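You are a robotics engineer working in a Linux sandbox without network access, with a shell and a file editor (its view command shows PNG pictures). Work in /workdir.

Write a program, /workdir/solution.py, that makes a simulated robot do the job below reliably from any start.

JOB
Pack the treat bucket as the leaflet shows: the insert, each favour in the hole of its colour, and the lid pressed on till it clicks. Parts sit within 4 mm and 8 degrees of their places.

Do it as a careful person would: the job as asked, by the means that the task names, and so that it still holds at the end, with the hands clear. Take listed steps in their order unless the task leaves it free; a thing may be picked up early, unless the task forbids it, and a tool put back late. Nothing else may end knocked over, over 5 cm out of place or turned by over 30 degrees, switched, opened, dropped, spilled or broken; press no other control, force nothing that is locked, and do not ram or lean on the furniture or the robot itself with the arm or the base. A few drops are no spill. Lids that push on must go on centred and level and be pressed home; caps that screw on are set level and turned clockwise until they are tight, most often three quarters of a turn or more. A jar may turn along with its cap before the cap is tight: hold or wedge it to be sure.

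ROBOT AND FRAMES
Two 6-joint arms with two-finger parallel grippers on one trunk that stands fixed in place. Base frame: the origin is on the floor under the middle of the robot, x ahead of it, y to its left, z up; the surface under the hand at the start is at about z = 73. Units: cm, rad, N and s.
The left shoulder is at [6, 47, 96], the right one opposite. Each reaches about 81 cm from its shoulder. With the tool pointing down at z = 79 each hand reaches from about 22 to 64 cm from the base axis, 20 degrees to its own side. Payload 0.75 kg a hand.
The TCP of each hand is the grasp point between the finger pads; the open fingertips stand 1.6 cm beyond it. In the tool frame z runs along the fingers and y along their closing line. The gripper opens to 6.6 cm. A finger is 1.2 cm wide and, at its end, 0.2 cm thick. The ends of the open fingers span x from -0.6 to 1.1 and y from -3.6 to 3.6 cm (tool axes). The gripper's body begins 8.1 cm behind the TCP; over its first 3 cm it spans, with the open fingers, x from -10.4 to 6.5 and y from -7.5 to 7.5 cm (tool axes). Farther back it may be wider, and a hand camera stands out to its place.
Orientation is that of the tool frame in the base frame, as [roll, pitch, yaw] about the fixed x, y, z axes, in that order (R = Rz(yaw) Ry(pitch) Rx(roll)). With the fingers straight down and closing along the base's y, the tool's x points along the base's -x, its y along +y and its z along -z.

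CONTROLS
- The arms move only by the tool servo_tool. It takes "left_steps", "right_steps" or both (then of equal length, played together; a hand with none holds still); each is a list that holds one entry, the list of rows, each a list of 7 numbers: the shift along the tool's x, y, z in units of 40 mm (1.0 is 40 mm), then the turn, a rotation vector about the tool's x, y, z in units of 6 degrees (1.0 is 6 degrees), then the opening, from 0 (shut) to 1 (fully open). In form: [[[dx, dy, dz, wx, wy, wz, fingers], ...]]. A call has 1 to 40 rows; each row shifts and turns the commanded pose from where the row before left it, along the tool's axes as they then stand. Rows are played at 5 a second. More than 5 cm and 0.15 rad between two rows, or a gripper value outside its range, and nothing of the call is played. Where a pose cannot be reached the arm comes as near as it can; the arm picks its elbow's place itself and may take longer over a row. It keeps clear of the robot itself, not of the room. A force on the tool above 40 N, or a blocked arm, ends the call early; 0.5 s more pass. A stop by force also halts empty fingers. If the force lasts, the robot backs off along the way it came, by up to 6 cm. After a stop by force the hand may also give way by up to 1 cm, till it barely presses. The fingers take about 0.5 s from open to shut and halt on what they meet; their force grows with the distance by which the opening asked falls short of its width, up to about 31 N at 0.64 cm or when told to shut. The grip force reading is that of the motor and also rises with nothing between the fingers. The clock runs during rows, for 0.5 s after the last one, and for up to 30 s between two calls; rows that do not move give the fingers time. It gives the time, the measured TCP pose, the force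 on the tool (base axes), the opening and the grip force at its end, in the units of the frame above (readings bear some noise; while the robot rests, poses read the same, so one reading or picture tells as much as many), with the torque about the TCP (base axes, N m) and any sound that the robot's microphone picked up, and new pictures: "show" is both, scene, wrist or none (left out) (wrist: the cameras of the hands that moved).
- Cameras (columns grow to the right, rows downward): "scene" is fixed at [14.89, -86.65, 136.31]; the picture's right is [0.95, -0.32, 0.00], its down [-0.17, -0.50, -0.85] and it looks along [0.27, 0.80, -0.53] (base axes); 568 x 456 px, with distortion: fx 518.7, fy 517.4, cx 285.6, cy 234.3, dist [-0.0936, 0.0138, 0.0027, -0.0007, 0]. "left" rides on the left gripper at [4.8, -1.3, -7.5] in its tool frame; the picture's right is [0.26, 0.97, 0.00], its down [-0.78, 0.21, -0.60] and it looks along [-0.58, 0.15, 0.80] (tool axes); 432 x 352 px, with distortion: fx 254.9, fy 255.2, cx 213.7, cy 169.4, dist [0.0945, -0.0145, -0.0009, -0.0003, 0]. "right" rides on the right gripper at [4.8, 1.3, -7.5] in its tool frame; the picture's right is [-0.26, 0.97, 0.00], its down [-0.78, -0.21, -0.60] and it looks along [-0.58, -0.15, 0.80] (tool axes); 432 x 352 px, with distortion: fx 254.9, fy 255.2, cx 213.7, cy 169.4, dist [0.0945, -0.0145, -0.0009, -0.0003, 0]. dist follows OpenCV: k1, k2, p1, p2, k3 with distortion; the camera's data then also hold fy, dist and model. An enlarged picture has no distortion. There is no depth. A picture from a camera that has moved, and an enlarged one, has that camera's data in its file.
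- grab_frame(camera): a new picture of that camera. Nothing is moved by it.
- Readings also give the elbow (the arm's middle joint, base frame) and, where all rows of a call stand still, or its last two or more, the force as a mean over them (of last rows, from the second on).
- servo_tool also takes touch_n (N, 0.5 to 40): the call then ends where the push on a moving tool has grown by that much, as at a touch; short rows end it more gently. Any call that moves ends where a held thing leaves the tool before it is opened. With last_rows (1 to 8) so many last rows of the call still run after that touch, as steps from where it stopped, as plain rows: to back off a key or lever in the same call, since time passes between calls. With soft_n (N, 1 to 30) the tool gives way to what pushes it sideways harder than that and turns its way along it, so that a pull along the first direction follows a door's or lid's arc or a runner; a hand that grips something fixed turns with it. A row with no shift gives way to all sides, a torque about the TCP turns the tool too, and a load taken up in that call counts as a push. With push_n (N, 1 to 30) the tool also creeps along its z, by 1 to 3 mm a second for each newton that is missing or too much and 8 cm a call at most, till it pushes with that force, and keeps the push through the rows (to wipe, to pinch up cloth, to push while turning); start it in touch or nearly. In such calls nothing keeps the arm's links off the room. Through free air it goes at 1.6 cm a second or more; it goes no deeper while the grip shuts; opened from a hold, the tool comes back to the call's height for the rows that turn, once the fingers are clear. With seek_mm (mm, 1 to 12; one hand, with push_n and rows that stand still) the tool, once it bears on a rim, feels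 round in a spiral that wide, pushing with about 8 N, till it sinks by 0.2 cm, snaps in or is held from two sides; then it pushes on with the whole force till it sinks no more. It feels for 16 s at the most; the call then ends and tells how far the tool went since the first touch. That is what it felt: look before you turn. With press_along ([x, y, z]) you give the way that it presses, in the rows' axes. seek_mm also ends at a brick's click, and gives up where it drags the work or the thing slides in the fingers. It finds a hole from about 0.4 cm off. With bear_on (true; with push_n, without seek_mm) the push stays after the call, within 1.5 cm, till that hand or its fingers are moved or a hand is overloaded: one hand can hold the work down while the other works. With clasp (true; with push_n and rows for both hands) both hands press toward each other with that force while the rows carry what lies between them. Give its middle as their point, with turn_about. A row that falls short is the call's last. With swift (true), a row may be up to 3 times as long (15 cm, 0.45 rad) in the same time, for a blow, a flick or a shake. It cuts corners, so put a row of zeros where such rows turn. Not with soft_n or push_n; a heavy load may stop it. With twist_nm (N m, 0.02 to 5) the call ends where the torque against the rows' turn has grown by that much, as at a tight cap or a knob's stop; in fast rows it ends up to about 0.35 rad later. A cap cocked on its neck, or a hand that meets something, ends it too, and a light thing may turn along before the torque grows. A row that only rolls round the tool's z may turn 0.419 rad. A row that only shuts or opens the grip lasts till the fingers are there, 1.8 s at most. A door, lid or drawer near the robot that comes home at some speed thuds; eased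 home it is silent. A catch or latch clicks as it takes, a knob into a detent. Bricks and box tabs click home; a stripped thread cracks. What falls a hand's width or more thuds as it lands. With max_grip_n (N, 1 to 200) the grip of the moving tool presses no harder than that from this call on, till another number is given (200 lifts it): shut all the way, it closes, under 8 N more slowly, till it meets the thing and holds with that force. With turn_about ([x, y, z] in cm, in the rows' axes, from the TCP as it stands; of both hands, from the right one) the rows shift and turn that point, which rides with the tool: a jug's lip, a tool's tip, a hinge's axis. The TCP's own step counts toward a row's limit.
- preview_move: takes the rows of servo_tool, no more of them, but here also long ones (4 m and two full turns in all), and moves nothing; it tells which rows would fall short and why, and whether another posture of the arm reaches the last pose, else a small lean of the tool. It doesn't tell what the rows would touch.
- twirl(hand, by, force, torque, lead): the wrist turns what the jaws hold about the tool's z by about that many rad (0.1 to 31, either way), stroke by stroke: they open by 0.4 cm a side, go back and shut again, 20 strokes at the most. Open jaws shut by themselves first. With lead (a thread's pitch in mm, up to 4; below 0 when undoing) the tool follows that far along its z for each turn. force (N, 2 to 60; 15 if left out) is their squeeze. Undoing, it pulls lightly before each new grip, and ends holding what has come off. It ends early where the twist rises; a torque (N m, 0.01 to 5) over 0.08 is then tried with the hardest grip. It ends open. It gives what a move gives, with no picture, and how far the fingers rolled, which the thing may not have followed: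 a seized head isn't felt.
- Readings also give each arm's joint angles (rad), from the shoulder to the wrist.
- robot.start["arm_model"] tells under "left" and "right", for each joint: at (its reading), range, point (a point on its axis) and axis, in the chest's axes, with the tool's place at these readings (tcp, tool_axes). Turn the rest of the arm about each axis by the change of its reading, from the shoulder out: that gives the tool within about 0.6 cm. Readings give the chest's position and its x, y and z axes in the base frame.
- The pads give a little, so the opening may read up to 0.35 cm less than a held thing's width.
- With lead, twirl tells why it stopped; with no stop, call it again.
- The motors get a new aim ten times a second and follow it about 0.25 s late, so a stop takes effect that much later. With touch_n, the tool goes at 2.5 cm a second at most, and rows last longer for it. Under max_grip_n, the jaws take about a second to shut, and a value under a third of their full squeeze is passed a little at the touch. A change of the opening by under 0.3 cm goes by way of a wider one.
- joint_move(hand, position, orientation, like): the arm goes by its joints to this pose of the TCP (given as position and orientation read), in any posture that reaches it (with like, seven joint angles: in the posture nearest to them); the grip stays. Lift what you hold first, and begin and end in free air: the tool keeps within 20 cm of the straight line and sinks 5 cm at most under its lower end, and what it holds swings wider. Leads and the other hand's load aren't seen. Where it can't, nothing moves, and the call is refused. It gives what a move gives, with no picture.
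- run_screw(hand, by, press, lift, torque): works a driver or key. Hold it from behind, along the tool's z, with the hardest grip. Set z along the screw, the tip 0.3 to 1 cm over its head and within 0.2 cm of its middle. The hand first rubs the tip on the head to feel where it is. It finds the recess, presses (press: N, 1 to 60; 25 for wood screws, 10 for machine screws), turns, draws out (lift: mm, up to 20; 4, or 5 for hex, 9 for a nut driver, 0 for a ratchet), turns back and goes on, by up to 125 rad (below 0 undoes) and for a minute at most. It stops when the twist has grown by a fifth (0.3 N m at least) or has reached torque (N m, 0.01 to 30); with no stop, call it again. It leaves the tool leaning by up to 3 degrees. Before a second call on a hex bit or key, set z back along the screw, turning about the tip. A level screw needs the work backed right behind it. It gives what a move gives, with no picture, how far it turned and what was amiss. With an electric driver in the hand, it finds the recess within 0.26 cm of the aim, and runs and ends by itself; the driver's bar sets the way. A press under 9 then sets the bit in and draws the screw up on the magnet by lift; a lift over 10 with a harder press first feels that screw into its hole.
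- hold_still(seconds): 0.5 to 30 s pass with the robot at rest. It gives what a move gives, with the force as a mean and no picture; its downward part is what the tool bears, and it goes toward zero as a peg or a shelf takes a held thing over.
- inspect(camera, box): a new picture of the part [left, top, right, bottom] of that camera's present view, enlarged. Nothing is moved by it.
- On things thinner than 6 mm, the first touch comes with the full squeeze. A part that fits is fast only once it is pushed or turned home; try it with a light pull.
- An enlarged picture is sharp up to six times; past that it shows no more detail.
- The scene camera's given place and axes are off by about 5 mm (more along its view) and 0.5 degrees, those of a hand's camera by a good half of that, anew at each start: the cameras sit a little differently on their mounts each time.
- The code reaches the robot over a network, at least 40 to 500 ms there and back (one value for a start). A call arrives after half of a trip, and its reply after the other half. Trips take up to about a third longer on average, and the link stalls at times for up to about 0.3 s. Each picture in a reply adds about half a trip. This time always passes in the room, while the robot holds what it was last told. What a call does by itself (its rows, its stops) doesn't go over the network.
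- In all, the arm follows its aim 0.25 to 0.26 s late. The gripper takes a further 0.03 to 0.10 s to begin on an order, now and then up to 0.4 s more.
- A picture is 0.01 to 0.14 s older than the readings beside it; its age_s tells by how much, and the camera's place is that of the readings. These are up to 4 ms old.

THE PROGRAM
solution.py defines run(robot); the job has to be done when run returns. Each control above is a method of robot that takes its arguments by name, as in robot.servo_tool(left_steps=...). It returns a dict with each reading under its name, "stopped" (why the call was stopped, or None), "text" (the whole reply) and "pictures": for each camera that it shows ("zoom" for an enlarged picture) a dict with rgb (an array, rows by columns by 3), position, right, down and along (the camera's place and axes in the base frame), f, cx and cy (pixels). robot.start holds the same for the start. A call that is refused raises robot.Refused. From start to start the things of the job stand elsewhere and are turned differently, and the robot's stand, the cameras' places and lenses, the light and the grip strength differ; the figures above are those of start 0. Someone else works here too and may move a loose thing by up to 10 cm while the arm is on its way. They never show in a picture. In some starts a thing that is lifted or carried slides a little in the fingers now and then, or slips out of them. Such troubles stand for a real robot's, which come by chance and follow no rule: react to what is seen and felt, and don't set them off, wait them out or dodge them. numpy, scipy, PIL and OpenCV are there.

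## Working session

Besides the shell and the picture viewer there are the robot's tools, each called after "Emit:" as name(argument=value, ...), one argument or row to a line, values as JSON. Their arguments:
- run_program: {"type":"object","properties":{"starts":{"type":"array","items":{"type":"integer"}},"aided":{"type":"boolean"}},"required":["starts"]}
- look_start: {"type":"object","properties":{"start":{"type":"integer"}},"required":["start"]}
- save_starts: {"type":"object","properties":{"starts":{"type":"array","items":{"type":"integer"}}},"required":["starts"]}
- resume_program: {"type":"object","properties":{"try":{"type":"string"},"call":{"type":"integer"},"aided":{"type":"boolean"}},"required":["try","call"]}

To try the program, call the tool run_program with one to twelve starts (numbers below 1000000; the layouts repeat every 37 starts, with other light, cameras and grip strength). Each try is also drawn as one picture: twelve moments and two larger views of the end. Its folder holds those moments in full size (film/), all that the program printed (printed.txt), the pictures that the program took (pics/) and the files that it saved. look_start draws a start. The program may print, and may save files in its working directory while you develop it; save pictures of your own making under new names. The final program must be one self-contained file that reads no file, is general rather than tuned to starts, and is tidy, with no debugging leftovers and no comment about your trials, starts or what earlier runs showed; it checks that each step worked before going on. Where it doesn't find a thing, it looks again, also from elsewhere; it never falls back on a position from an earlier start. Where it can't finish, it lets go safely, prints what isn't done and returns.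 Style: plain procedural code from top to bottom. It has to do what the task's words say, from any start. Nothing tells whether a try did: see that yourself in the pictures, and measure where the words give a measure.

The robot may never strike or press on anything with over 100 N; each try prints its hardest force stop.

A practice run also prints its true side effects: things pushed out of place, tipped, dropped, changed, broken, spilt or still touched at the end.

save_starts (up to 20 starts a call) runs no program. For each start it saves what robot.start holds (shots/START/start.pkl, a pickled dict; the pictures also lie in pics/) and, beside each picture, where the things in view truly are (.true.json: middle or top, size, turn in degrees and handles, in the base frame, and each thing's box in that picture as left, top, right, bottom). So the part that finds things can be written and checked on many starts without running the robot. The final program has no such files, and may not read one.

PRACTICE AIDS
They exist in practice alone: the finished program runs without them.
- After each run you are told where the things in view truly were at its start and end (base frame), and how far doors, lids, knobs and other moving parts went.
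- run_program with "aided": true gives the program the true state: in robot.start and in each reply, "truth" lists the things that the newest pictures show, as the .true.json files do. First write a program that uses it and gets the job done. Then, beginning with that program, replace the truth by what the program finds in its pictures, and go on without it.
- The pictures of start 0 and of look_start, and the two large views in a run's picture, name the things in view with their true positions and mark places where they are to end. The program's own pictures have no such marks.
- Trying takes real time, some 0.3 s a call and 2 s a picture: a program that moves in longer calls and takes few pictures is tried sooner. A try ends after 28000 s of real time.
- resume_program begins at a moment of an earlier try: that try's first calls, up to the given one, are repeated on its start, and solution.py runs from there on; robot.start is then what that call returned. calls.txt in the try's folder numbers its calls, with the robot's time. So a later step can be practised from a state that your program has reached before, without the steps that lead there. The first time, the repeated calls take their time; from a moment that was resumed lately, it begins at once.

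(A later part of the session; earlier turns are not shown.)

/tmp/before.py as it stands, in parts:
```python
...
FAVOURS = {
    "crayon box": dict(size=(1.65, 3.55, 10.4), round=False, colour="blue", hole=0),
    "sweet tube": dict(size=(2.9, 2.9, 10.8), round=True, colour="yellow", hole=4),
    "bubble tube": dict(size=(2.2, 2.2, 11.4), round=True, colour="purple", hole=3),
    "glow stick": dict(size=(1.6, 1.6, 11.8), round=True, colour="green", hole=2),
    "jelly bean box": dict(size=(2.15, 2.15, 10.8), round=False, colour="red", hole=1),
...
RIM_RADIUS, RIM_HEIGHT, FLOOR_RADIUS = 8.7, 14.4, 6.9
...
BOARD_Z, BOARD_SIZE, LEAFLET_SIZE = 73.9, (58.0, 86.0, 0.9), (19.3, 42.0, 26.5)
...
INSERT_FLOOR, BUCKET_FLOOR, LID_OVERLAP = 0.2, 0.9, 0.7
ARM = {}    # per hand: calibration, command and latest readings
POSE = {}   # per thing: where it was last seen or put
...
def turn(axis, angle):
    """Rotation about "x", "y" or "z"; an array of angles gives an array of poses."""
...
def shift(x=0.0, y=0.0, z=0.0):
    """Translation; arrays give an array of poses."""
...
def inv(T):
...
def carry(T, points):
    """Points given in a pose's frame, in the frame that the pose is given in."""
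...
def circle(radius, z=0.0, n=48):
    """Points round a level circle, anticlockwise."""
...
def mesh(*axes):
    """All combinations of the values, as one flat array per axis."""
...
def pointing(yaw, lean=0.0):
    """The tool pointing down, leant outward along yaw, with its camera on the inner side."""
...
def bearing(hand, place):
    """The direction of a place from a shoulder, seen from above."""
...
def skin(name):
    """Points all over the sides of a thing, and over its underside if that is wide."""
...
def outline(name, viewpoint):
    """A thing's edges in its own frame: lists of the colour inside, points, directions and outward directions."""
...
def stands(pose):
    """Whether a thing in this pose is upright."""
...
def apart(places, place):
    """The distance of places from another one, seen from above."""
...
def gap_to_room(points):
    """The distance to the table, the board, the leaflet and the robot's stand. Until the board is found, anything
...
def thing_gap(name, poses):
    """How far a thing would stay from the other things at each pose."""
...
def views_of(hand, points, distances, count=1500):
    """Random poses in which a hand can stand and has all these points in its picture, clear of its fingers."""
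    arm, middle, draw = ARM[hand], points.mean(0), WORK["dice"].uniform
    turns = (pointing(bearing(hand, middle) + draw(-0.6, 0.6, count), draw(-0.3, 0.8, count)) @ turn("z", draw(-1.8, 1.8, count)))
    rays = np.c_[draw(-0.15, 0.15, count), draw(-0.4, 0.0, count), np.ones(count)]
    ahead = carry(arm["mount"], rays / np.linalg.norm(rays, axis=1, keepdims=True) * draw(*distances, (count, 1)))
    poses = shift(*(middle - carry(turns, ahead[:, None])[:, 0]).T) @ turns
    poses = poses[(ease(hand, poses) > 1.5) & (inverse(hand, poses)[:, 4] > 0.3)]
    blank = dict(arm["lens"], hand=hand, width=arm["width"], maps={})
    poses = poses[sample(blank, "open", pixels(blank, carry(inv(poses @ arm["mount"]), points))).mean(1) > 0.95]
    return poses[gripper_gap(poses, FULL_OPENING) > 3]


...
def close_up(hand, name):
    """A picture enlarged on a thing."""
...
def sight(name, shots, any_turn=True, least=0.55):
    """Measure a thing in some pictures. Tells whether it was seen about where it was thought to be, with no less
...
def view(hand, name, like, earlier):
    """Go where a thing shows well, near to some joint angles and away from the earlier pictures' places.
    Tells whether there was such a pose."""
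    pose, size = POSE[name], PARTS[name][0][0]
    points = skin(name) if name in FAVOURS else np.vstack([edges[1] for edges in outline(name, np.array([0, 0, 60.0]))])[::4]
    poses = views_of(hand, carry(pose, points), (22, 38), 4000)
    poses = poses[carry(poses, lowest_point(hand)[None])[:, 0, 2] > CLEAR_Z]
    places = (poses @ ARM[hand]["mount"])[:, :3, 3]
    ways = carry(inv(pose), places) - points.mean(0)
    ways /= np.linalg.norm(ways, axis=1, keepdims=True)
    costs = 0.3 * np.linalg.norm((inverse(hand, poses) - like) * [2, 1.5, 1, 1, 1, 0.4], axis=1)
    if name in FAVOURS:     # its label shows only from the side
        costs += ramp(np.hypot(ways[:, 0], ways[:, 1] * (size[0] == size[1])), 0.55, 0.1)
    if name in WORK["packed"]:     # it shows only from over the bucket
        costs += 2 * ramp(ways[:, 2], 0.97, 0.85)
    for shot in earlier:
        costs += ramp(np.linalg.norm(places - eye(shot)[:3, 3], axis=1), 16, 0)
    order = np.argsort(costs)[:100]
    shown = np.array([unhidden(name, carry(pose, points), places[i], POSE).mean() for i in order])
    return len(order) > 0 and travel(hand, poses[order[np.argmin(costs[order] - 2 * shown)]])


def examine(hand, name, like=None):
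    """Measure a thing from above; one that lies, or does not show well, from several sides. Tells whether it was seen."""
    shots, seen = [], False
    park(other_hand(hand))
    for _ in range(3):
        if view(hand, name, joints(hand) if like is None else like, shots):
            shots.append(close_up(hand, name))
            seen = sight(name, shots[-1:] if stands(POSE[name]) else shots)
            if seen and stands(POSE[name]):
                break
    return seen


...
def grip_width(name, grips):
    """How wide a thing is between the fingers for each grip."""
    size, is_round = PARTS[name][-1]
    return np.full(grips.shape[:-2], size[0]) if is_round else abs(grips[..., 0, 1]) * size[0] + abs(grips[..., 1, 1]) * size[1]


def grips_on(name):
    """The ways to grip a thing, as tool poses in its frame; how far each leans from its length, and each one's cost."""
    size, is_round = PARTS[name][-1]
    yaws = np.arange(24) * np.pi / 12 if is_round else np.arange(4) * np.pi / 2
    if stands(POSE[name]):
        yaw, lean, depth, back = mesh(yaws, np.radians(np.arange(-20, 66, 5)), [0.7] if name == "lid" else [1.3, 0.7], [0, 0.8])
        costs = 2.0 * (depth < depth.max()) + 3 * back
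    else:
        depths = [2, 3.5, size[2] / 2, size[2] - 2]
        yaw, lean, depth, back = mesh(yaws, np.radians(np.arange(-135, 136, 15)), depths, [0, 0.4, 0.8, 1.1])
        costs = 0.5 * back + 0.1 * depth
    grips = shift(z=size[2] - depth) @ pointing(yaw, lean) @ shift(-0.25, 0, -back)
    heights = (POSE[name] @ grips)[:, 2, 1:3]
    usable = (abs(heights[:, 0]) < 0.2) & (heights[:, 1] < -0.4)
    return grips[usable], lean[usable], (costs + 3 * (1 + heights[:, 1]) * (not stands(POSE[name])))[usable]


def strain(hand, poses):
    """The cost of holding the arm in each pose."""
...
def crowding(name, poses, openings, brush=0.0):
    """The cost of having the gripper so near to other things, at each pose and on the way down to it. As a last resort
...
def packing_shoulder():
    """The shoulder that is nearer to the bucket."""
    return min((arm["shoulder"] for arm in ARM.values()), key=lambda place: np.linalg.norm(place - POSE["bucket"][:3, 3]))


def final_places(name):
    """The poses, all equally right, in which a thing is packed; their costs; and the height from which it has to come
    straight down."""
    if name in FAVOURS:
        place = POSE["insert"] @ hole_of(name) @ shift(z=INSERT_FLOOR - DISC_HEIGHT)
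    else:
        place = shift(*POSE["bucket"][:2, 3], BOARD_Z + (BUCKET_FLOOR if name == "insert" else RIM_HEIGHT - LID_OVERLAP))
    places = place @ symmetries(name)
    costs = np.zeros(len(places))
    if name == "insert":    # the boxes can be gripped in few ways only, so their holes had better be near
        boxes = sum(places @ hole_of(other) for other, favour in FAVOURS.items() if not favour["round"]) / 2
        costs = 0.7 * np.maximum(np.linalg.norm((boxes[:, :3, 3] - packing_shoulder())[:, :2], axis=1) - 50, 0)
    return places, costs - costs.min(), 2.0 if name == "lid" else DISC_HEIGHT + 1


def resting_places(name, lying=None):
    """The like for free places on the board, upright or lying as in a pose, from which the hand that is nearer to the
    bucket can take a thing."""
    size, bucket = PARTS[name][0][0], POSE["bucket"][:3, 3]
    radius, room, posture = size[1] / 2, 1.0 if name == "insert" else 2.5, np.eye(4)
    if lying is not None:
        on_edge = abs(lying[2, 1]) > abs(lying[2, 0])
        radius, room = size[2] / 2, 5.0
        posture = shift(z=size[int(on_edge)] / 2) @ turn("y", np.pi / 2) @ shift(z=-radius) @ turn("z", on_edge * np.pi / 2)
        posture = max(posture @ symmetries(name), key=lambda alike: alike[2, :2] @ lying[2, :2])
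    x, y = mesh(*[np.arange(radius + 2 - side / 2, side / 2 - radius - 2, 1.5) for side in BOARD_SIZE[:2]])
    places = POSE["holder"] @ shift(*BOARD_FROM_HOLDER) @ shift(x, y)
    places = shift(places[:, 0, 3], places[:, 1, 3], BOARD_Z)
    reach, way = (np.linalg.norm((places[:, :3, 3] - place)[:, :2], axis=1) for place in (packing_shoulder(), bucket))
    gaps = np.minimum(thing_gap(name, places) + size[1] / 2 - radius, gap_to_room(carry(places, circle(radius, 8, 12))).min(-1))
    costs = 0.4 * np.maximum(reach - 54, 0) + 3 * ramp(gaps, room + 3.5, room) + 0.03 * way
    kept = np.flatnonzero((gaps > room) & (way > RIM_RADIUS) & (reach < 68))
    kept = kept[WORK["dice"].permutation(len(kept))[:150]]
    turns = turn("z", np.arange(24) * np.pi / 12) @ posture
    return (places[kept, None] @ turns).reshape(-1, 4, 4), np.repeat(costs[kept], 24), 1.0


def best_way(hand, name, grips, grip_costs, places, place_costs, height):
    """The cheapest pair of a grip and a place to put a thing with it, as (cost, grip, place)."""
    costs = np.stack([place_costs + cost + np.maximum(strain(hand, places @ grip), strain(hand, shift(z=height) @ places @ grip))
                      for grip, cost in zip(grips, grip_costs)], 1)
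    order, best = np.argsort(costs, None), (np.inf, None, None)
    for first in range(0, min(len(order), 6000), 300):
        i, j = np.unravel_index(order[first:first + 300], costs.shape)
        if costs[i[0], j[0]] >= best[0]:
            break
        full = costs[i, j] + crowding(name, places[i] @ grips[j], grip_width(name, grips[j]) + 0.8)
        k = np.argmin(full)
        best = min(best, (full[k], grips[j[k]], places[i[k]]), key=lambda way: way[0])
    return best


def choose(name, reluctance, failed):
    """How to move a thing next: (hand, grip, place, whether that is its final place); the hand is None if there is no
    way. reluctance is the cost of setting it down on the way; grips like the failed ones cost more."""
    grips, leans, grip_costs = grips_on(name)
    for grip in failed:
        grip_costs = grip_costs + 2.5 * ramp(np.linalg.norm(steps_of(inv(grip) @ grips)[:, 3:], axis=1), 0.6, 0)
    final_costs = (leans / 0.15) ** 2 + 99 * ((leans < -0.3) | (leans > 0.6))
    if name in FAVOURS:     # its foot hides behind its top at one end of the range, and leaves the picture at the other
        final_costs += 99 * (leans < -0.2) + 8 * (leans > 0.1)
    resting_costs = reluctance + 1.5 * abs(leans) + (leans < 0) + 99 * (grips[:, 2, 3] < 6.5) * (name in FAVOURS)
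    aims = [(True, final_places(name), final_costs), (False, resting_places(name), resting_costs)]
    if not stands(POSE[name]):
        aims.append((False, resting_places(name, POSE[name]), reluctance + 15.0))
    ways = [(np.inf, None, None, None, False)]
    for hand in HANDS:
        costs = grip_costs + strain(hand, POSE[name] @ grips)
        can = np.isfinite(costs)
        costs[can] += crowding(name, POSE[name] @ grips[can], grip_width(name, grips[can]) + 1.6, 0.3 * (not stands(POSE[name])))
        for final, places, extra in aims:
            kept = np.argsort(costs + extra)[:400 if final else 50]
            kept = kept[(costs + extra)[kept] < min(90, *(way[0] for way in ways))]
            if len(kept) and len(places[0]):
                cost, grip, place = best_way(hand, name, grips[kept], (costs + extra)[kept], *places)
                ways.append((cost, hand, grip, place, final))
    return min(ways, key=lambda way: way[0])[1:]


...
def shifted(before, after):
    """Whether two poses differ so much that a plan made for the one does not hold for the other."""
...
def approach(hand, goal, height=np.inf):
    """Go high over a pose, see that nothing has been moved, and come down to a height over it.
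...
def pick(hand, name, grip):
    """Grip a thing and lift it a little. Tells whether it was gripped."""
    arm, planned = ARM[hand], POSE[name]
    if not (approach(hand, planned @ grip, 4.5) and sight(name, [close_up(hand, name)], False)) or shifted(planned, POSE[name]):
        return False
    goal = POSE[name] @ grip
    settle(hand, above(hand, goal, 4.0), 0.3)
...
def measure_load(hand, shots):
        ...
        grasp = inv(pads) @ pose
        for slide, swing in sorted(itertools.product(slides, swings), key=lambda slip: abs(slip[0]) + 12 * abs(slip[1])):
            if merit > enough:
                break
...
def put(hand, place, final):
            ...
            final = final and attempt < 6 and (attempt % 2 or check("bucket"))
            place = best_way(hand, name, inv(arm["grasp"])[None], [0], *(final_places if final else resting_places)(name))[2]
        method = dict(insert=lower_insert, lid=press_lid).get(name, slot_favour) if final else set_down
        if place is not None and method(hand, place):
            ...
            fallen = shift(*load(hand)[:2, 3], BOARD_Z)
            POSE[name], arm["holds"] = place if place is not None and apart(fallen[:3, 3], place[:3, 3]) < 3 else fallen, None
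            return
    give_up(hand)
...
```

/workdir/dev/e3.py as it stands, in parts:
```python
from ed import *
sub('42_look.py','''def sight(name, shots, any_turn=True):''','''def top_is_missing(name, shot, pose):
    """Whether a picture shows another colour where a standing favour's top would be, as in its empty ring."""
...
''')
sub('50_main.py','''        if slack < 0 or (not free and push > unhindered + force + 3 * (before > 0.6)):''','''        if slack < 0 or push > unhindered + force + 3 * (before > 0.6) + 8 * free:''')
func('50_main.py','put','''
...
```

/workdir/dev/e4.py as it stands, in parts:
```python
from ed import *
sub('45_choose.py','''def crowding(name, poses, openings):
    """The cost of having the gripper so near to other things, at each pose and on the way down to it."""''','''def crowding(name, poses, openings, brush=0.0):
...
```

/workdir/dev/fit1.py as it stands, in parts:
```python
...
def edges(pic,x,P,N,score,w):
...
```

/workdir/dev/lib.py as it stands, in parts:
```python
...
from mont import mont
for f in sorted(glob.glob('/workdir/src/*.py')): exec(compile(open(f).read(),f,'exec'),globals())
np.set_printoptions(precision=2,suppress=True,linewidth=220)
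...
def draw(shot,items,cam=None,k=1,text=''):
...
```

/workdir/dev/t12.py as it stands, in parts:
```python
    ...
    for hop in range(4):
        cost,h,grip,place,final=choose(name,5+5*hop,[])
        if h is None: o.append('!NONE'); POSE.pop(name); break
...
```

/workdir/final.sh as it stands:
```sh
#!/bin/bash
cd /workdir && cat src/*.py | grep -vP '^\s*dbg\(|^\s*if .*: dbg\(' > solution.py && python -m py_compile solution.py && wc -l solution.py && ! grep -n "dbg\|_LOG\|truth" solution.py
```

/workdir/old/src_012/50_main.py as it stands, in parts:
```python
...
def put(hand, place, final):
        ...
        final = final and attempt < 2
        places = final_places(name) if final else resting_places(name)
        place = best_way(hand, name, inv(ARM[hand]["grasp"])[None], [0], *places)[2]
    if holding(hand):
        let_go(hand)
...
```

```bash
cd /workdir/dev; python - <<'E'
import glob
def S(_,old,new):
    hits=[p for p in glob.glob('/workdir/src/*.py') if old in open(p).read()]; assert len(hits)==1,(old[:50],hits)
    s=open(hits[0]).read(); assert s.count(old)==1; open(hits[0],'w').write(s.replace(old,new))
S('42_look.py','''    turns = (pointing(bearing(hand, middle) + draw(-0.6, 0.6, count), draw(-0.3, 0.8, count)) @ turn("z", draw(-1.8, 1.8, count)))
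''','''    turns = (pointing(bearing(hand, middle) + draw(-0.6, 0.6, count), draw(-0.3, 0.8, count))
             @ turn("z", draw(-1.8, 1.8, count)))
''')
S('42_look.py','''    points = skin(name) if name in FAVOURS else np.vstack([edges[1] for edges in outline(name, np.array([0, 0, 60.0]))])[::4]
''','''    from_above = np.vstack([edges[1] for edges in outline(name, np.array([0, 0, 60.0]))])
    points = skin(name) if name in FAVOURS else from_above[::4]
''')
S('42_look.py','''    """Measure a thing from above; one that lies, or does not show well, from several sides. Tells whether it was seen."""
''','''    """Measure a thing from above; one that lies, or does not show well, from several sides. Tells whether it was
    seen."""
''')
S('45_choose.py','''    return np.full(grips.shape[:-2], size[0]) if is_round else abs(grips[..., 0, 1]) * size[0] + abs(grips[..., 1, 1]) * size[1]
''','''    return np.full(grips.shape[:-2], size[0]) if is_round else abs(grips[..., :2, 1]) @ size[:2]
''')
S('45_choose.py','''        yaw, lean, depth, back = mesh(yaws, np.radians(np.arange(-20, 66, 5)), [0.7] if name == "lid" else [1.3, 0.7], [0, 0.8])
''','''        depths = [0.7] if name == "lid" else [1.3, 0.7]
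        yaw, lean, depth, back = mesh(yaws, np.radians(np.arange(-20, 66, 5)), depths, [0, 0.8])
''')
S('45_choose.py','''    return min((arm["shoulder"] for arm in ARM.values()), key=lambda place: np.linalg.norm(place - POSE["bucket"][:3, 3]))
''','''    shoulders = [arm["shoulder"] for arm in ARM.values()]
    return min(shoulders, key=lambda place: np.linalg.norm(place - POSE["bucket"][:3, 3]))
''')
S('45_choose.py','''        place = shift(*POSE["bucket"][:2, 3], BOARD_Z + (BUCKET_FLOOR if name == "insert" else RIM_HEIGHT - LID_OVERLAP))
''','''        height = BUCKET_FLOOR if name == "insert" else RIM_HEIGHT - LID_OVERLAP
        place = shift(*POSE["bucket"][:2, 3], BOARD_Z + height)
''')
S('45_choose.py','''        posture = shift(z=size[int(on_edge)] / 2) @ turn("y", np.pi / 2) @ shift(z=-radius) @ turn("z", on_edge * np.pi / 2)
''','''        posture = (shift(z=size[int(on_edge)] / 2) @ turn("y", np.pi / 2) @ shift(z=-radius)
                   @ turn("z", on_edge * np.pi / 2))
''')
S('45_choose.py','''    gaps = np.minimum(thing_gap(name, places) + size[1] / 2 - radius, gap_to_room(carry(places, circle(radius, 8, 12))).min(-1))
''','''    gaps = np.minimum(thing_gap(name, places) + size[1] / 2 - radius,
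                      gap_to_room(carry(places, circle(radius, 8, 12))).min(-1))
''')
S('45_choose.py','''    costs = np.stack([place_costs + cost + np.maximum(strain(hand, places @ grip), strain(hand, shift(z=height) @ places @ grip))
''','''    over = shift(z=height) @ places
    costs = np.stack([place_costs + cost + np.maximum(strain(hand, places @ grip), strain(hand, over @ grip))
''')
S('45_choose.py','''        costs[can] += crowding(name, POSE[name] @ grips[can], grip_width(name, grips[can]) + 1.6, 0.3 * (not stands(POSE[name])))
''','''        costs[can] += crowding(name, POSE[name] @ grips[can], grip_width(name, grips[can]) + 1.6,
                               0.3 * (not stands(POSE[name])))
''')
S('50_main.py','''    if not (approach(hand, planned @ grip, 4.5) and sight(name, [close_up(hand, name)], False)) or shifted(planned, POSE[name]):
        return False
''','''    seen = approach(hand, planned @ grip, 4.5) and sight(name, [close_up(hand, name)], False)
    if not seen or shifted(planned, POSE[name]):
        return False
''')
S('50_main.py','''        for slide, swing in sorted(itertools.product(slides, swings), key=lambda slip: abs(slip[0]) + 12 * abs(slip[1])):
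''','''        slips = sorted(itertools.product(slides, swings), key=lambda slip: abs(slip[0]) + 12 * abs(slip[1]))
        for slide, swing in slips:
''')
S('50_main.py','''            place = best_way(hand, name, inv(arm["grasp"])[None], [0], *(final_places if final else resting_places)(name))[2]
''','''            places = final_places(name) if final else resting_places(name)
            place = best_way(hand, name, inv(arm["grasp"])[None], [0], *places)[2]
''')
S('50_main.py','''            POSE[name], arm["holds"] = place if place is not None and apart(fallen[:3, 3], place[:3, 3]) < 3 else fallen, None
''','''            POSE[name] = place if place is not None and apart(fallen[:3, 3], place[:3, 3]) < 3 else fallen
            arm["holds"] = None
''')
E
cd ..; ./final.sh; awk 'length>120{print NR": "length": "$0}' solution.py; diff /tmp/before.py solution.py | grep -c '^[<>]'; head -20 dev/fake.py; sed -i 's/cost,h,grip,place,final=choose(name,5+5\*hop,\[\])/cost=0; h,grip,place,final=choose(name,5+5*hop,[])/' dev/t12.py; export OMP_NUM_THREADS=1; PYTHONPATH=dev python dev/t12.py 0 5 17
```

```text
1604 solution.py
99
# kinematic stand-in for the robot, for planner tests
from lib import *
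import lib
def dbg(*a): pass
lib.dbg=dbg
class Fake:
    class Refused(Exception): pass
    def __init__(s,n):
        s.start=pickle.load(open(f'/workdir/shots/{n}/start.pkl','rb')); s.T={h:frame(Rotation.from_euler('xyz',s.start[h+'_orientation']).as_matrix(),s.start[h+'_position']) for h in HANDS}; s.w={h:6.6 for h in HANDS}; s.rows=0; s.calls=0
        s.truth={t['name']:t for t in json.load(open(glob.glob(f'/workdir/shots/{n}/pics/*scene*.true.json')[0]))['things']}
    def reply(s):
        r=dict(stopped=None,text='')
        for h in HANDS: r.update({h+'_position':s.T[h][:3,3].tolist(),h+'_orientation':Rotation.from_matrix(s.T[h][:3,:3]).as_euler('xyz'),h+'_grip_width':s.w[h]})
        return r
    def servo_tool(s,**k):
        s.calls+=1
        for h in HANDS:
            for row in k.get(h+'_steps',[[]])[0]:
                s.T[h]=s.T[h]@nudge(np.r_[np.array(row[:3])*4,np.radians(np.array(row[3:6])*6)]); s.w[h]=row[6]*6.6; s.rows+=1
        return s.reply()Traceback (most recent call last):
  File "/workdir/dev/t12.py", line 1, in <module>
    from fake import *
  File "/workdir/dev/fake.py", line 2, in <module>
    from lib import *
  File "/workdir/dev/lib.py", line 3, in <module>
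    from mont import mont
  File "/workdir/dev/mont.py", line 1, in <module>
    import sys,cv2,numpy as np
ModuleNotFoundError: No module named 'cv2'
```

```bash
cd /workdir; export OMP_NUM_THREADS=1; python dev/t12.py 0 5 17; python -c "import solution; print('ok')"; grep -n "#" solution.py | grep -v "^.*# ----" | cut -c1-170
```

```text
0 |ins l0:0 R0:0 |cra l25:0 R-10:0 |swe l0:0 R0:0 |bub l25:0 R0:0 |glo l0:0 R0:0 |jel l15:0 R0:0 |lid R0:0 1038 17s
5 |ins R10:0 |cra l0:0 R-10:0 |swe l10:0 R0:0 |bub l25:0 R0:0 |glo l0:0 R0:0 |jel l15:0 R0:0 |lid R0:0 941 14s
17 |ins L-10:0 |cra l0:0 R-5:0 |swe L0:0 |bub L5:0 |glo l0:0 R-5:0 |jel l0:0 R0:0 |lid R0:0 757 12s
ok
15:# The arms.
20:STAND = (18.0, 90.0)     # how far ahead and up the arms keep away from the robot's own stand
21:SAG, FRICTION = np.array([0, -2, -8, 0, 0, 0]) / 1000, np.array([3, 4, 8, 5, 4.5, 4]) / 1000      # per joint, in rad
22:CAMERA = np.array([4.82, 1.28, -7.47])     # of the right hand, in the tool frame
23:# Sections of a finger: z, then its range in x, then its range in y beyond half the opening.
27:# Balls (x, y, z, radius) that cover the gripper's body: rail, camera, side mount and wrist.
32:# The kit. Favours are in the leaflet's order; holes are counted anticlockwise round the insert.
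42:# The upright parts of each thing, as (size, round). The last one is the part to grip.
49:CLEAR_Z = BOARD_Z + RIM_HEIGHT + 2.5     # over everything but the leaflet
51:# Hue, its tolerance, and the least saturation.
57:ARM = {}    # per hand: calibration, command and latest readings
58:POSE = {}   # per thing: where it was last seen or put
59:WORK = {}   # the robot, its latest reply, and what is packed
459:    facing = before / np.linalg.norm(rays[:, :2], axis=1) * (before.max() > 0.7)     # end on, no side shows
467:    front = (facing > 0.3) & (abs(out[:, 1]) * size[1] < 1.1 * size[0])     # narrow faces are plain
524:        if name == shot["near"] and name in FAVOURS:      # where it is seen at a slant, its gloss hides its colour
821:        for end in (0, -1):     # near its ends the way need only be as free as they are
976:    if name in FAVOURS:     # its label shows only from the side
978:    if name in WORK["packed"]:     # it shows only from over the bucket
1160:    if name == "insert":    # the boxes can be gripped in few ways only, so their holes had better be near
1213:    if name in FAVOURS:     # its foot hides behind its top at one end of the range, and leaves the picture at the other
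1316:            riding = [dict(shot, q=arm["q"], held={name: guess}) for shot in shots]     # it rides with the camera
1364:    slack, unhindered, free = 1.0, np.inf, True     # slack: how much farther to command without the thing following
1430:    for side in (2.5, -2.5):      # seen against its own ring, its foot would not show
1465:    back = shift(*5.5 * goal[:2, 0])      # from there the fingers leave the rim in sight
1544:        if name == "insert" and not check("bucket"):     # it is heavy enough to have pushed the bucket
```

Emit:
run_program(
  starts=[212,213,214,215,216,217,218,219,220,221,222,223],
  aided=false,
)

```text
start 212: the program ran to its end; ended at 974 s after 707 calls; force stops 0; side effects: none; picture: runs/023_start212/film.png
truly, at the start (base frame, cm): treat bucket middle [33.4, -3.6, 81.1], turned 99.0 degrees; card insert middle [34.2, 19.8, 79.9], turned -165.0 degrees; bubble tube middle [49.5, 10.8, 79.8], turned -90.0 degrees; sweet tube middle [41.9, 45.6, 74.4], turned 179.0 degrees; crayon box middle [50.3, 45.3, 73.8], turned 4.0 degrees; jelly bean box middle [49.5, 16.6, 79.5], turned -90.0 degrees; glow stick middle [49.5, 28.2, 80.0], turned -90.0 degrees; bucket lid middle [39.9, -29.5, 75.8], turned 77.0 degrees; bucket kit board middle [47.0, -4.5, 73.4], turned -90.0 degrees; favour holder middle [49.5, 22.6, 74.5], turned -90.0 degrees; leaflet middle [65.4, -4.5, 87.2], turned -90.0 degrees
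truly, at the end (base frame, cm): treat bucket middle [33.4, -3.5, 81.1], turned 100.0 degrees; card insert middle [33.5, -3.5, 80.8], turned -179.0 degrees; bubble tube middle [30.7, 0.2, 80.7], turned 126.0 degrees; sweet tube middle [29.1, -4.9, 80.4], turned 126.0 degrees; crayon box middle [33.5, -8.0, 80.2], turned -179.0 degrees; jelly bean box middle [37.8, -4.8, 80.4], turned -107.0 degrees; glow stick middle [36.1, 0.3, 80.9], turned 179.0 degrees; bucket lid middle [33.4, -3.5, 89.4], turned 107.0 degrees; ghost shade middle [55.0, -52.7, 75.2], turned -60.0 degrees; winding peg middle [46.5, 67.8, 76.1], turned -90.0 degrees; favour holder middle [49.3, 22.8, 74.5], turned -91.0 degrees

start 213: the program ran to its end; ended at 853 s after 567 calls; force stops 0; side effects: none; picture: runs/023_start213/film.png
truly, at the start (base frame, cm): treat bucket middle [34.2, -13.3, 81.1], turned -82.0 degrees; card insert middle [34.9, 22.7, 79.9], turned -116.0 degrees; bubble tube middle [51.3, 1.8, 79.8], turned -89.0 degrees; sweet tube middle [30.6, 1.6, 79.3], turned -139.0 degrees; crayon box middle [37.3, 4.3, 79.1], turned 165.0 degrees; jelly bean box middle [51.1, 7.6, 79.5], turned -89.0 degrees; glow stick middle [50.9, 19.2, 80.0], turned -89.0 degrees; bucket lid middle [44.0, -43.3, 75.8], turned 89.0 degrees; favour holder middle [51.0, 13.6, 74.5], turned -89.0 degrees; bucket kit board middle [49.1, -13.6, 73.4], turned -89.0 degrees; leaflet middle [67.5, -13.2, 87.2], turned -89.0 degrees
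truly, at the end (base frame, cm): treat bucket middle [34.4, -13.1, 81.1], turned -85.0 degrees; card insert middle [34.4, -13.2, 80.8], turned -46.0 degrees; bubble tube middle [33.7, -17.7, 80.7], turned -85.0 degrees; sweet tube middle [38.5, -15.4, 80.4], turned -47.0 degrees; crayon box middle [37.9, -10.0, 80.2], turned 134.0 degrees; jelly bean box middle [32.4, -9.0, 80.4], turned 116.0 degrees; glow stick middle [29.8, -13.7, 80.9], turned 175.0 degrees; bucket lid middle [34.4, -13.1, 89.4], turned 134.0 degrees; ball of twine middle [29.1, -66.0, 76.6], turned -116.0 degrees; winding peg middle [46.5, 57.8, 76.1], turned -90.0 degrees; winding peg middle [46.5, 62.2, 76.1], turned -90.0 degrees; winding peg middle [51.0, 57.8, 76.1], turned -90.0 degrees; cauldron shade middle [47.5, -62.5, 74.6], turned -90.0 degrees; winding peg middle [51.0, 62.2, 76.1], turned -90.0 degrees; spool spindle middle [55.5, 57.8, 79.0], turned -90.0 degrees; crank handle middle [55.5, 62.2, 77.3], turned -90.0 degrees

start 214: the program ran to its end; ended at 918 s after 654 calls; force stops 0; side effects: none; picture: runs/023_start214/film.png
truly, at the start (base frame, cm): treat bucket middle [44.7, -9.1, 81.1], turned -113.0 degrees; card insert middle [38.4, 18.2, 79.9], turned -65.0 degrees; bubble tube middle [53.4, 11.9, 79.8], turned -90.0 degrees; sweet tube middle [39.7, 31.7, 79.3], turned -117.0 degrees; crayon box middle [59.3, 26.4, 79.1], turned 48.0 degrees; jelly bean box middle [53.4, 17.7, 79.5], turned -90.0 degrees; glow stick middle [53.5, 29.3, 80.0], turned -90.0 degrees; bucket lid middle [38.2, -31.9, 75.8], turned 176.0 degrees; bucket kit board middle [50.8, -3.4, 73.4], turned -90.0 degrees; leaflet middle [69.1, -3.5, 87.2],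 turned -90.0 degrees; favour holder middle [53.4, 23.8, 74.5], turned -90.0 degrees
truly, at the end (base frame, cm): treat bucket middle [44.9, -9.1, 81.1], turned -112.0 degrees; card insert middle [44.9, -9.2, 80.8], turned 105.0 degrees; bubble tube middle [47.8, -5.6, 80.7], turned 83.0 degrees; sweet tube middle [42.4, -5.4, 80.4], turned 89.0 degrees; crayon box middle [40.4, -10.3, 80.2], turned -75.0 degrees; jelly bean box middle [44.7, -13.7, 80.4], turned 87.0 degrees; glow stick middle [49.2, -10.9, 80.9], turned -38.0 degrees; bucket lid middle [44.9, -9.1, 89.4], turned -169.0 degrees; cauldron shade middle [47.5, -52.5, 74.6], turned -90.0 degrees; ghost shade middle [55.0, -52.7, 75.2], turned -60.0 degrees; winding peg middle [46.5, 67.8, 76.1], turned -90.0 degrees

start 215: the program ran to its end; ended at 1079 s after 616 calls; force stops 0; side effects: none; picture: runs/023_start215/film.png
truly, at the start (base frame, cm): treat bucket middle [40.3, -22.4, 81.1], turned -88.0 degrees; card insert middle [35.1, -1.1, 79.9], turned -63.0 degrees; bubble tube middle [50.3, -6.8, 79.8], turned -88.0 degrees; sweet tube middle [34.3, 12.8, 79.3], turned 159.0 degrees; crayon box middle [38.6, 14.8, 79.1], turned -79.0 degrees; jelly bean box middle [50.1, -1.0, 79.5], turned -88.0 degrees; glow stick middle [49.8, 10.6, 80.0], turned -88.0 degrees; bucket lid middle [42.6, -46.3, 75.8], turned -64.0 degrees; favour holder middle [50.0, 5.0, 74.5], turned -88.0 degrees; bucket kit board middle [48.3, -22.2, 73.4], turned -88.0 degrees; leaflet middle [66.6, -21.7, 87.2], turned -88.0 degrees
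truly, at the end (base frame, cm): treat bucket middle [40.4, -22.6, 81.1], turned -89.0 degrees; card insert middle [40.4, -22.5, 80.8], turned -89.0 degrees; bubble tube middle [36.7, -25.2, 80.7], turned 53.0 degrees; sweet tube middle [41.9, -26.9, 80.4], turned -167.0 degrees; crayon box middle [45.0, -22.4, 80.2], turned -90.0 degrees; jelly bean box middle [41.7, -18.1, 80.4], turned 163.0 degrees; glow stick middle [36.7, -19.8, 80.9], turned 158.0 degrees; bucket lid middle [40.4, -22.6, 89.4], turned -34.0 degrees; winding peg middle [46.5, 47.8, 76.1], turned -90.0 degrees; winding peg middle [51.0, 52.2, 76.1], turned -90.0 degrees; ball of twine middle [35.1, -72.6, 76.6], turned -66.0 degrees; bucket kit board middle [48.3, -22.2, 73.4], turned -88.0 degrees

start 216: the program ran to its end; ended at 1386 s after 799 calls; force stops 0; side effects: none; picture: runs/023_start216/film.png
truly, at the start (base frame, cm): treat bucket middle [41.6, -13.5, 81.1], turned -11.0 degrees; card insert middle [38.1, 16.1, 79.9], turned 126.0 degrees; bubble tube middle [54.3, 1.3, 79.8], turned -90.0 degrees; sweet tube middle [36.3, 1.0, 79.3], turned -85.0 degrees; crayon box middle [59.3, 28.9, 79.1], turned -117.0 degrees; jelly bean box middle [54.3, 7.1, 79.5], turned -90.0 degrees; glow stick middle [54.3, 18.7, 80.0], turned -90.0 degrees; bucket lid middle [42.7, -45.9, 75.8], turned -16.0 degrees; bucket kit board middle [51.8, -14.0, 73.4], turned -90.0 degrees; favour holder middle [54.3, 13.1, 74.5], turned -90.0 degrees; leaflet middle [70.2, -14.0, 87.2], turned -90.0 degrees
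truly, at the end (base frame, cm): treat bucket middle [41.8, -13.5, 81.1], turned -11.0 degrees; card insert middle [41.9, -13.5, 80.8], turned 164.0 degrees; bubble tube middle [40.3, -9.2, 80.7], turned 109.0 degrees; sweet tube middle [37.2, -13.8, 80.4], turned -143.0 degrees; crayon box middle [40.6, -18.1, 80.2], turned -16.0 degrees; jelly bean box middle [45.8, -16.1, 80.4], turned -34.0 degrees; glow stick middle [45.4, -10.6, 80.9], turned -129.0 degrees; bucket lid middle [41.8, -13.5, 89.4], turned 30.0 degrees; ball of twine middle [39.0, -65.8, 76.6], turned -82.0 degrees; winding peg middle [51.5, 57.8, 76.1], turned -90.0 degrees; winding peg middle [51.5, 62.2, 76.1], turned -90.0 degrees; winding peg middle [56.0, 57.8, 76.1], turned -90.0 degrees; cauldron shade middle [52.5, -62.5, 74.6], turned -90.0 degrees; winding peg middle [56.0, 62.2, 76.1], turned -90.0 degrees

start 217: the program ran to its end; ended at 850 s after 597 calls; force stops 0; side effects: none; picture: runs/023_start217/film.png
truly, at the start (base frame, cm): treat bucket middle [34.9, -15.4, 81.1], turned -5.0 degrees; card insert middle [33.1, 2.8, 79.9], turned 0.0 degrees; bubble tube middle [49.5, 0.8, 79.8], turned -90.0 degrees; sweet tube middle [42.5, 21.7, 79.3], turned 54.0 degrees; crayon box middle [54.9, 19.5, 79.1], turned -58.0 degrees; jelly bean box middle [49.5, 6.6, 79.5], turned -90.0 degrees; glow stick middle [49.5, 18.2, 80.0], turned -90.0 degrees; bucket lid middle [40.8, -40.2, 75.8], turned 89.0 degrees; bucket kit board middle [47.0, -14.5, 73.4], turned -90.0 degrees; leaflet middle [65.4, -14.5, 87.2], turned -90.0 degrees; favour holder middle [49.5, 12.6, 74.5], turned -90.0 degrees
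truly, at the end (base frame, cm): treat bucket middle [35.1, -15.2, 81.1], turned -5.0 degrees; card insert middle [35.1, -15.1, 80.8], turned -17.0 degrees; bubble tube middle [36.7, -19.4, 80.7], turned -55.0 degrees; sweet tube middle [39.7, -15.0, 80.4], turned 140.0 degrees; crayon box middle [36.4, -10.6, 80.2], turned 163.0 degrees; jelly bean box middle [31.2, -12.4, 80.4], turned 145.0 degrees; glow stick middle [31.4, -17.8, 80.9], turned -140.0 degrees; bucket lid middle [35.1, -15.2, 89.4], turned 119.0 degrees; winding peg middle [46.5, 57.8, 76.1], turned -90.0 degrees; winding peg middle [46.5, 62.2, 76.1], turned -90.0 degrees; winding peg middle [51.0, 57.8, 76.1], turned -90.0 degrees; winding peg middle [51.0, 62.2, 76.1], turned -90.0 degrees; spool spindle middle [55.5, 57.8, 79.0], turned -90.0 degrees; crank handle middle [55.5, 62.2, 77.3], turned -90.0 degrees

start 218: the program ran to its end; ended at 935 s after 621 calls; force stops 0; side effects: none; picture: runs/023_start218/film.png
truly, at the start (base frame, cm): treat bucket middle [27.7, -17.7, 81.1], turned 86.0 degrees; card insert middle [29.0, 14.2, 79.9], turned 172.0 degrees; bubble tube middle [44.5, 0.8, 79.8], turned -90.0 degrees; sweet tube middle [51.0, 24.6, 79.3], turned 95.0 degrees; crayon box middle [51.3, 18.4, 79.1], turned -71.0 degrees; jelly bean box middle [44.5, 6.6, 79.5], turned -90.0 degrees; glow stick middle [44.5, 18.2, 80.0], turned -90.0 degrees; bucket lid middle [34.0, -42.9, 75.8], turned -106.0 degrees; bucket kit board middle [42.0, -14.5, 73.4], turned -90.0 degrees; leaflet middle [60.4, -14.5, 87.2], turned -90.0 degrees; winding peg middle [41.5, 62.2, 76.1], turned -90.0 degrees; winding peg middle [46.0, 62.2, 76.1], turned -90.0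 degrees; winding peg middle [41.5, 57.8, 76.1], turned -90.0 degrees; crank handle middle [50.5, 62.2, 77.3], turned -90.0 degrees; winding peg middle [46.0, 57.8, 76.1], turned -90.0 degrees; favour holder middle [44.5, 12.6, 74.5], turned -90.0 degrees
truly, at the end (base frame, cm): treat bucket middle [28.0, -17.7, 81.1], turned 88.0 degrees; card insert middle [28.0, -17.6, 80.8], turned 152.0 degrees; bubble tube middle [27.4, -13.0, 80.7], turned -38.0 degrees; sweet tube middle [23.5, -16.8, 80.4], turned -5.0 degrees; crayon box middle [25.8, -21.7, 80.2], turned -28.0 degrees; jelly bean box middle [31.3, -20.9, 80.4], turned -136.0 degrees; glow stick middle [32.2, -15.6, 80.9], turned 27.0 degrees; bucket lid middle [28.0, -17.7, 89.4], turned -60.0 degrees; winding peg middle [41.5, 57.8, 76.1], turned -90.0 degrees; ball of twine middle [29.5, -63.6, 76.6], turned -96.0 degrees; winding peg middle [46.0, 57.8, 76.1], turned -90.0 degrees; winding peg middle [41.5, 62.2, 76.1], turned -90.0 degrees; spool spindle middle [50.5, 57.8, 79.0], turned -90.0 degrees; winding peg middle [46.0, 62.2, 76.1], turned -90.0 degrees; cauldron shade middle [42.5, -62.5, 74.6], turned -90.0 degrees; crank handle middle [50.5, 62.2, 77.3], turned -90.0 degrees

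start 219: the program ran to its end; ended at 999 s after 571 calls; force stops 0; side effects: none; picture: runs/023_start219/film.png
truly, at the start (base frame, cm): treat bucket middle [38.6, -6.7, 81.1], turned -80.0 degrees; card insert middle [34.6, 19.7, 79.9], turned 37.0 degrees; bubble tube middle [50.6, 11.3, 79.8], turned -90.0 degrees; sweet tube middle [45.6, 34.4, 79.3], turned -115.0 degrees; crayon box middle [56.4, 26.2, 79.1], turned 71.0 degrees; jelly bean box middle [50.6, 17.1, 79.5], turned -90.0 degrees; glow stick middle [50.6, 28.7, 80.0], turned -90.0 degrees; bucket lid middle [33.8, -28.3, 75.8], turned 178.0 degrees; favour holder middle [50.6, 23.1, 74.5], turned -90.0 degrees; bucket kit board middle [48.1, -4.0, 73.4], turned -90.0 degrees; leaflet middle [66.5, -4.0, 87.2], turned -90.0 degrees
truly, at the end (base frame, cm): treat bucket middle [38.8, -6.6, 81.1], turned -79.0 degrees; card insert middle [38.9, -6.6, 80.8], turned 151.0 degrees; bubble tube middle [38.2, -2.0, 80.7], turned -127.0 degrees; sweet tube middle [34.4, -5.7, 80.4], turned -171.0 degrees; crayon box middle [36.6, -10.7, 80.2], turned 151.0 degrees; jelly bean box middle [42.1, -10.0, 80.4], turned 43.0 degrees; glow stick middle [43.0, -4.6, 80.9], turned 160.0 degrees; bucket lid middle [38.8, -6.6, 89.4], turned -123.0 degrees; cauldron shade middle [47.5, -52.5, 74.6], turned -90.0 degrees; ghost shade middle [55.0, -52.7, 75.2], turned -60.0 degrees; winding peg middle [46.5, 67.8, 76.1], turned -90.0 degrees; favour holder middle [50.5, 23.2, 74.5], turned -90.0 degrees

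start 220: the program ran to its end; ended at 1089 s after 641 calls; force stops 0; side effects: none; picture: runs/023_start220/film.png
truly, at the start (base frame, cm): treat bucket middle [41.6, -12.1, 81.1], turned -93.0 degrees; card insert middle [35.3, 15.6, 79.9], turned -93.0 degrees; bubble tube middle [52.8, 2.6, 79.8], turned -93.0 degrees; sweet tube middle [61.3, 27.1, 79.3], turned -47.0 degrees; crayon box middle [43.3, 27.3, 79.1], turned -13.0 degrees; jelly bean box middle [53.1, 8.4, 79.5], turned -93.0 degrees; glow stick middle [53.6, 20.0, 80.0], turned -93.0 degrees; bucket lid middle [36.9, -42.1, 75.8], turned -84.0 degrees; bucket kit board middle [49.6, -12.5, 73.4], turned -93.0 degrees
truly, at the end (base frame, cm): treat bucket middle [41.8, -11.9, 81.1], turned -92.0 degrees; card insert middle [41.8, -12.0, 80.8], turned -179.0 degrees; bubble tube middle [39.1, -8.4, 80.7], turned 139.0 degrees; sweet tube middle [37.5, -13.5, 80.4], turned -135.0 degrees; crayon box middle [41.9, -16.6, 80.2], turned 1.0 degrees; jelly bean box middle [46.2, -13.3, 80.4], turned 164.0 degrees; glow stick middle [44.4, -8.3, 80.9], turned -128.0 degrees; bucket lid middle [41.8, -11.9, 89.4], turned -53.0 degrees; ball of twine middle [35.0, -67.5, 76.6], turned -115.0 degrees; winding peg middle [46.5, 62.2, 76.1], turned -90.0 degrees; spool spindle middle [55.5, 57.8, 79.0], turned -90.0 degrees; crank handle middle [55.5, 62.2, 77.3], turned -90.0 degrees

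start 221: the program ran to its end; ended at 1010 s after 628 calls; force stops 0; side effects: none; picture: runs/023_start221/film.png
truly, at the start (base frame, cm): treat bucket middle [47.2, -11.4, 81.1], turned -89.0 degrees; card insert middle [41.1, 9.5, 79.9], turned 180.0 degrees; bubble tube middle [57.6, 3.9, 79.8], turned -89.0 degrees; sweet tube middle [60.6, -3.2, 79.3], turned -94.0 degrees; crayon box middle [41.2, 22.7, 79.1], turned -150.0 degrees; jelly bean box middle [57.6, 9.7, 79.5], turned -89.0 degrees; glow stick middle [57.5, 21.3, 80.0], turned -89.0 degrees; bucket lid middle [49.0, -40.9, 75.8], turned -18.0 degrees; bucket kit board middle [55.2, -11.4, 73.4], turned -89.0 degrees; favour holder middle [57.5, 15.8, 74.5], turned -89.0 degrees; winding peg middle [51.5, 57.8, 76.1], turned -90.0 degrees; winding peg middle [56.0, 57.8, 76.1], turned -90.0 degrees; winding peg middle [51.5, 62.2, 76.1], turned -90.0 degrees; winding peg middle [56.0, 62.2, 76.1], turned -90.0 degrees; leaflet middle [73.6, -11.2, 87.2], turned -89.0 degrees
truly, at the end (base frame, cm): treat bucket middle [47.4, -11.2, 81.1], turned -90.0 degrees; card insert middle [47.4, -11.1, 80.8], turned 106.0 degrees; bubble tube middle [50.3, -7.4, 80.7], turned -97.0 degrees; sweet tube middle [44.9, -7.2, 80.4], turned 25.0 degrees; crayon box middle [43.0, -12.4, 80.2], turned 106.0 degrees; jelly bean box middle [47.3, -15.7, 80.4], turned -92.0 degrees; glow stick middle [51.7, -12.7, 80.9], turned -3.0 degrees; bucket lid middle [47.4, -11.2, 89.4], turned 17.0 degrees; ball of twine middle [38.1, -61.5, 76.6], turned -109.0 degrees; winding peg middle [51.5, 57.8, 76.1], turned -90.0 degrees; winding peg middle [51.5, 62.2, 76.1], turned -90.0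 degrees; winding peg middle [56.0, 57.8, 76.1], turned -90.0 degrees; cauldron shade middle [52.5, -62.5, 74.6], turned -90.0 degrees; winding peg middle [56.0, 62.2, 76.1], turned -90.0 degrees

start 222: the program ran to its end; ended at 994 s after 675 calls; force stops 0; side effects: none; picture: runs/023_start222/film.png
truly, at the start (base frame, cm): treat bucket middle [38.1, -13.7, 81.1], turned -103.0 degrees; card insert middle [38.7, 13.1, 79.9], turned 176.0 degrees; bubble tube middle [51.7, 2.7, 79.8], turned -91.0 degrees; sweet tube middle [43.9, 27.4, 79.3], turned -140.0 degrees; crayon box middle [59.3, 13.8, 79.1], turned -108.0 degrees; jelly bean box middle [51.8, 8.5, 79.5], turned -91.0 degrees; glow stick middle [52.0, 20.1, 80.0], turned -91.0 degrees; bucket lid middle [43.1, -36.6, 75.8], turned 103.0 degrees; favour holder middle [51.9, 14.6, 74.5], turned -91.0 degrees; bucket kit board middle [49.0, -12.5, 73.4], turned -91.0 degrees
truly, at the end (base frame, cm): treat bucket middle [38.2, -13.4, 81.1], turned -102.0 degrees; card insert middle [38.2, -13.3, 80.8], turned 151.0 degrees; bubble tube middle [37.6, -8.7, 80.7], turned 90.0 degrees; sweet tube middle [33.7, -12.4, 80.4], turned 118.0 degrees; crayon box middle [36.0, -17.2, 80.2], turned 151.0 degrees; jelly bean box middle [41.5, -16.7, 80.4], turned -137.0 degrees; glow stick middle [42.5, -11.5, 80.9], turned 25.0 degrees; bucket lid middle [38.2, -13.4, 89.4], turned 129.0 degrees; winding peg middle [46.5, 57.8, 76.1], turned -90.0 degrees; winding peg middle [46.5, 62.2, 76.1], turned -90.0 degrees; winding peg middle [51.0, 57.8, 76.1], turned -90.0 degrees; winding peg middle [51.0, 62.2, 76.1], turned -90.0 degrees; spool spindle middle [55.5, 57.8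, 79.0], turned -90.0 degrees; crank handle middle [55.5, 62.2, 77.3], turned -90.0 degrees

start 223: the program ran to its end; ended at 1134 s after 659 calls; force stops 0; side effects: none; picture: runs/023_start223/film.png
truly, at the start (base frame, cm): treat bucket middle [39.1, -12.0, 81.1], turned -86.0 degrees; card insert middle [36.6, 11.8, 79.9], turned -1.0 degrees; bubble tube middle [51.0, 3.0, 79.8], turned -87.0 degrees; sweet tube middle [58.0, 22.6, 79.3], turned 11.0 degrees; crayon box middle [58.4, 28.6, 79.1], turned -8.0 degrees; jelly bean box middle [50.7, 8.8, 79.5], turned -87.0 degrees; glow stick middle [50.1, 20.4, 80.0], turned -87.0 degrees; bucket lid middle [42.1, -36.3, 75.8], turned -87.0 degrees; favour holder middle [50.4, 14.8, 74.5], turned -87.0 degrees; bucket kit board middle [49.3, -12.4, 73.4], turned -87.0 degrees; winding peg middle [46.5, 57.8, 76.1], turned -90.0 degrees
truly, at the end (base frame, cm): treat bucket middle [39.2, -12.1, 81.1], turned -87.0 degrees; card insert middle [39.2, -12.0, 80.8], turned -16.0 degrees; bubble tube middle [40.9, -16.3, 80.7], turned -83.0 degrees; sweet tube middle [43.9, -11.7, 80.4], turned 103.0 degrees; crayon box middle [40.5, -7.5, 80.2], turned 164.0 degrees; jelly bean box middle [35.4, -9.4, 80.4], turned 146.0 degrees; glow stick middle [35.6, -14.9, 80.9], turned -138.0 degrees; bucket lid middle [39.2, -12.1, 89.4], turned -56.0 degrees; ball of twine middle [32.8, -63.2, 76.6], turned -102.0 degrees; winding peg middle [46.5, 57.8, 76.1], turned -90.0 degrees; winding peg middle [46.5, 62.2, 76.1], turned -90.0 degrees; winding peg middle [51.0, 57.8, 76.1], turned -90.0 degrees; winding peg middle [51.0, 62.2, 76.1], turned -90.0 degrees; cauldron shade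 middle [47.5, -62.5, 74.6], turned -90.0 degrees; spool spindle middle [55.5, 57.8, 79.0], turned -90.0 degrees; crank handle middle [55.5, 62.2, 77.3], turned -90.0 degrees
```

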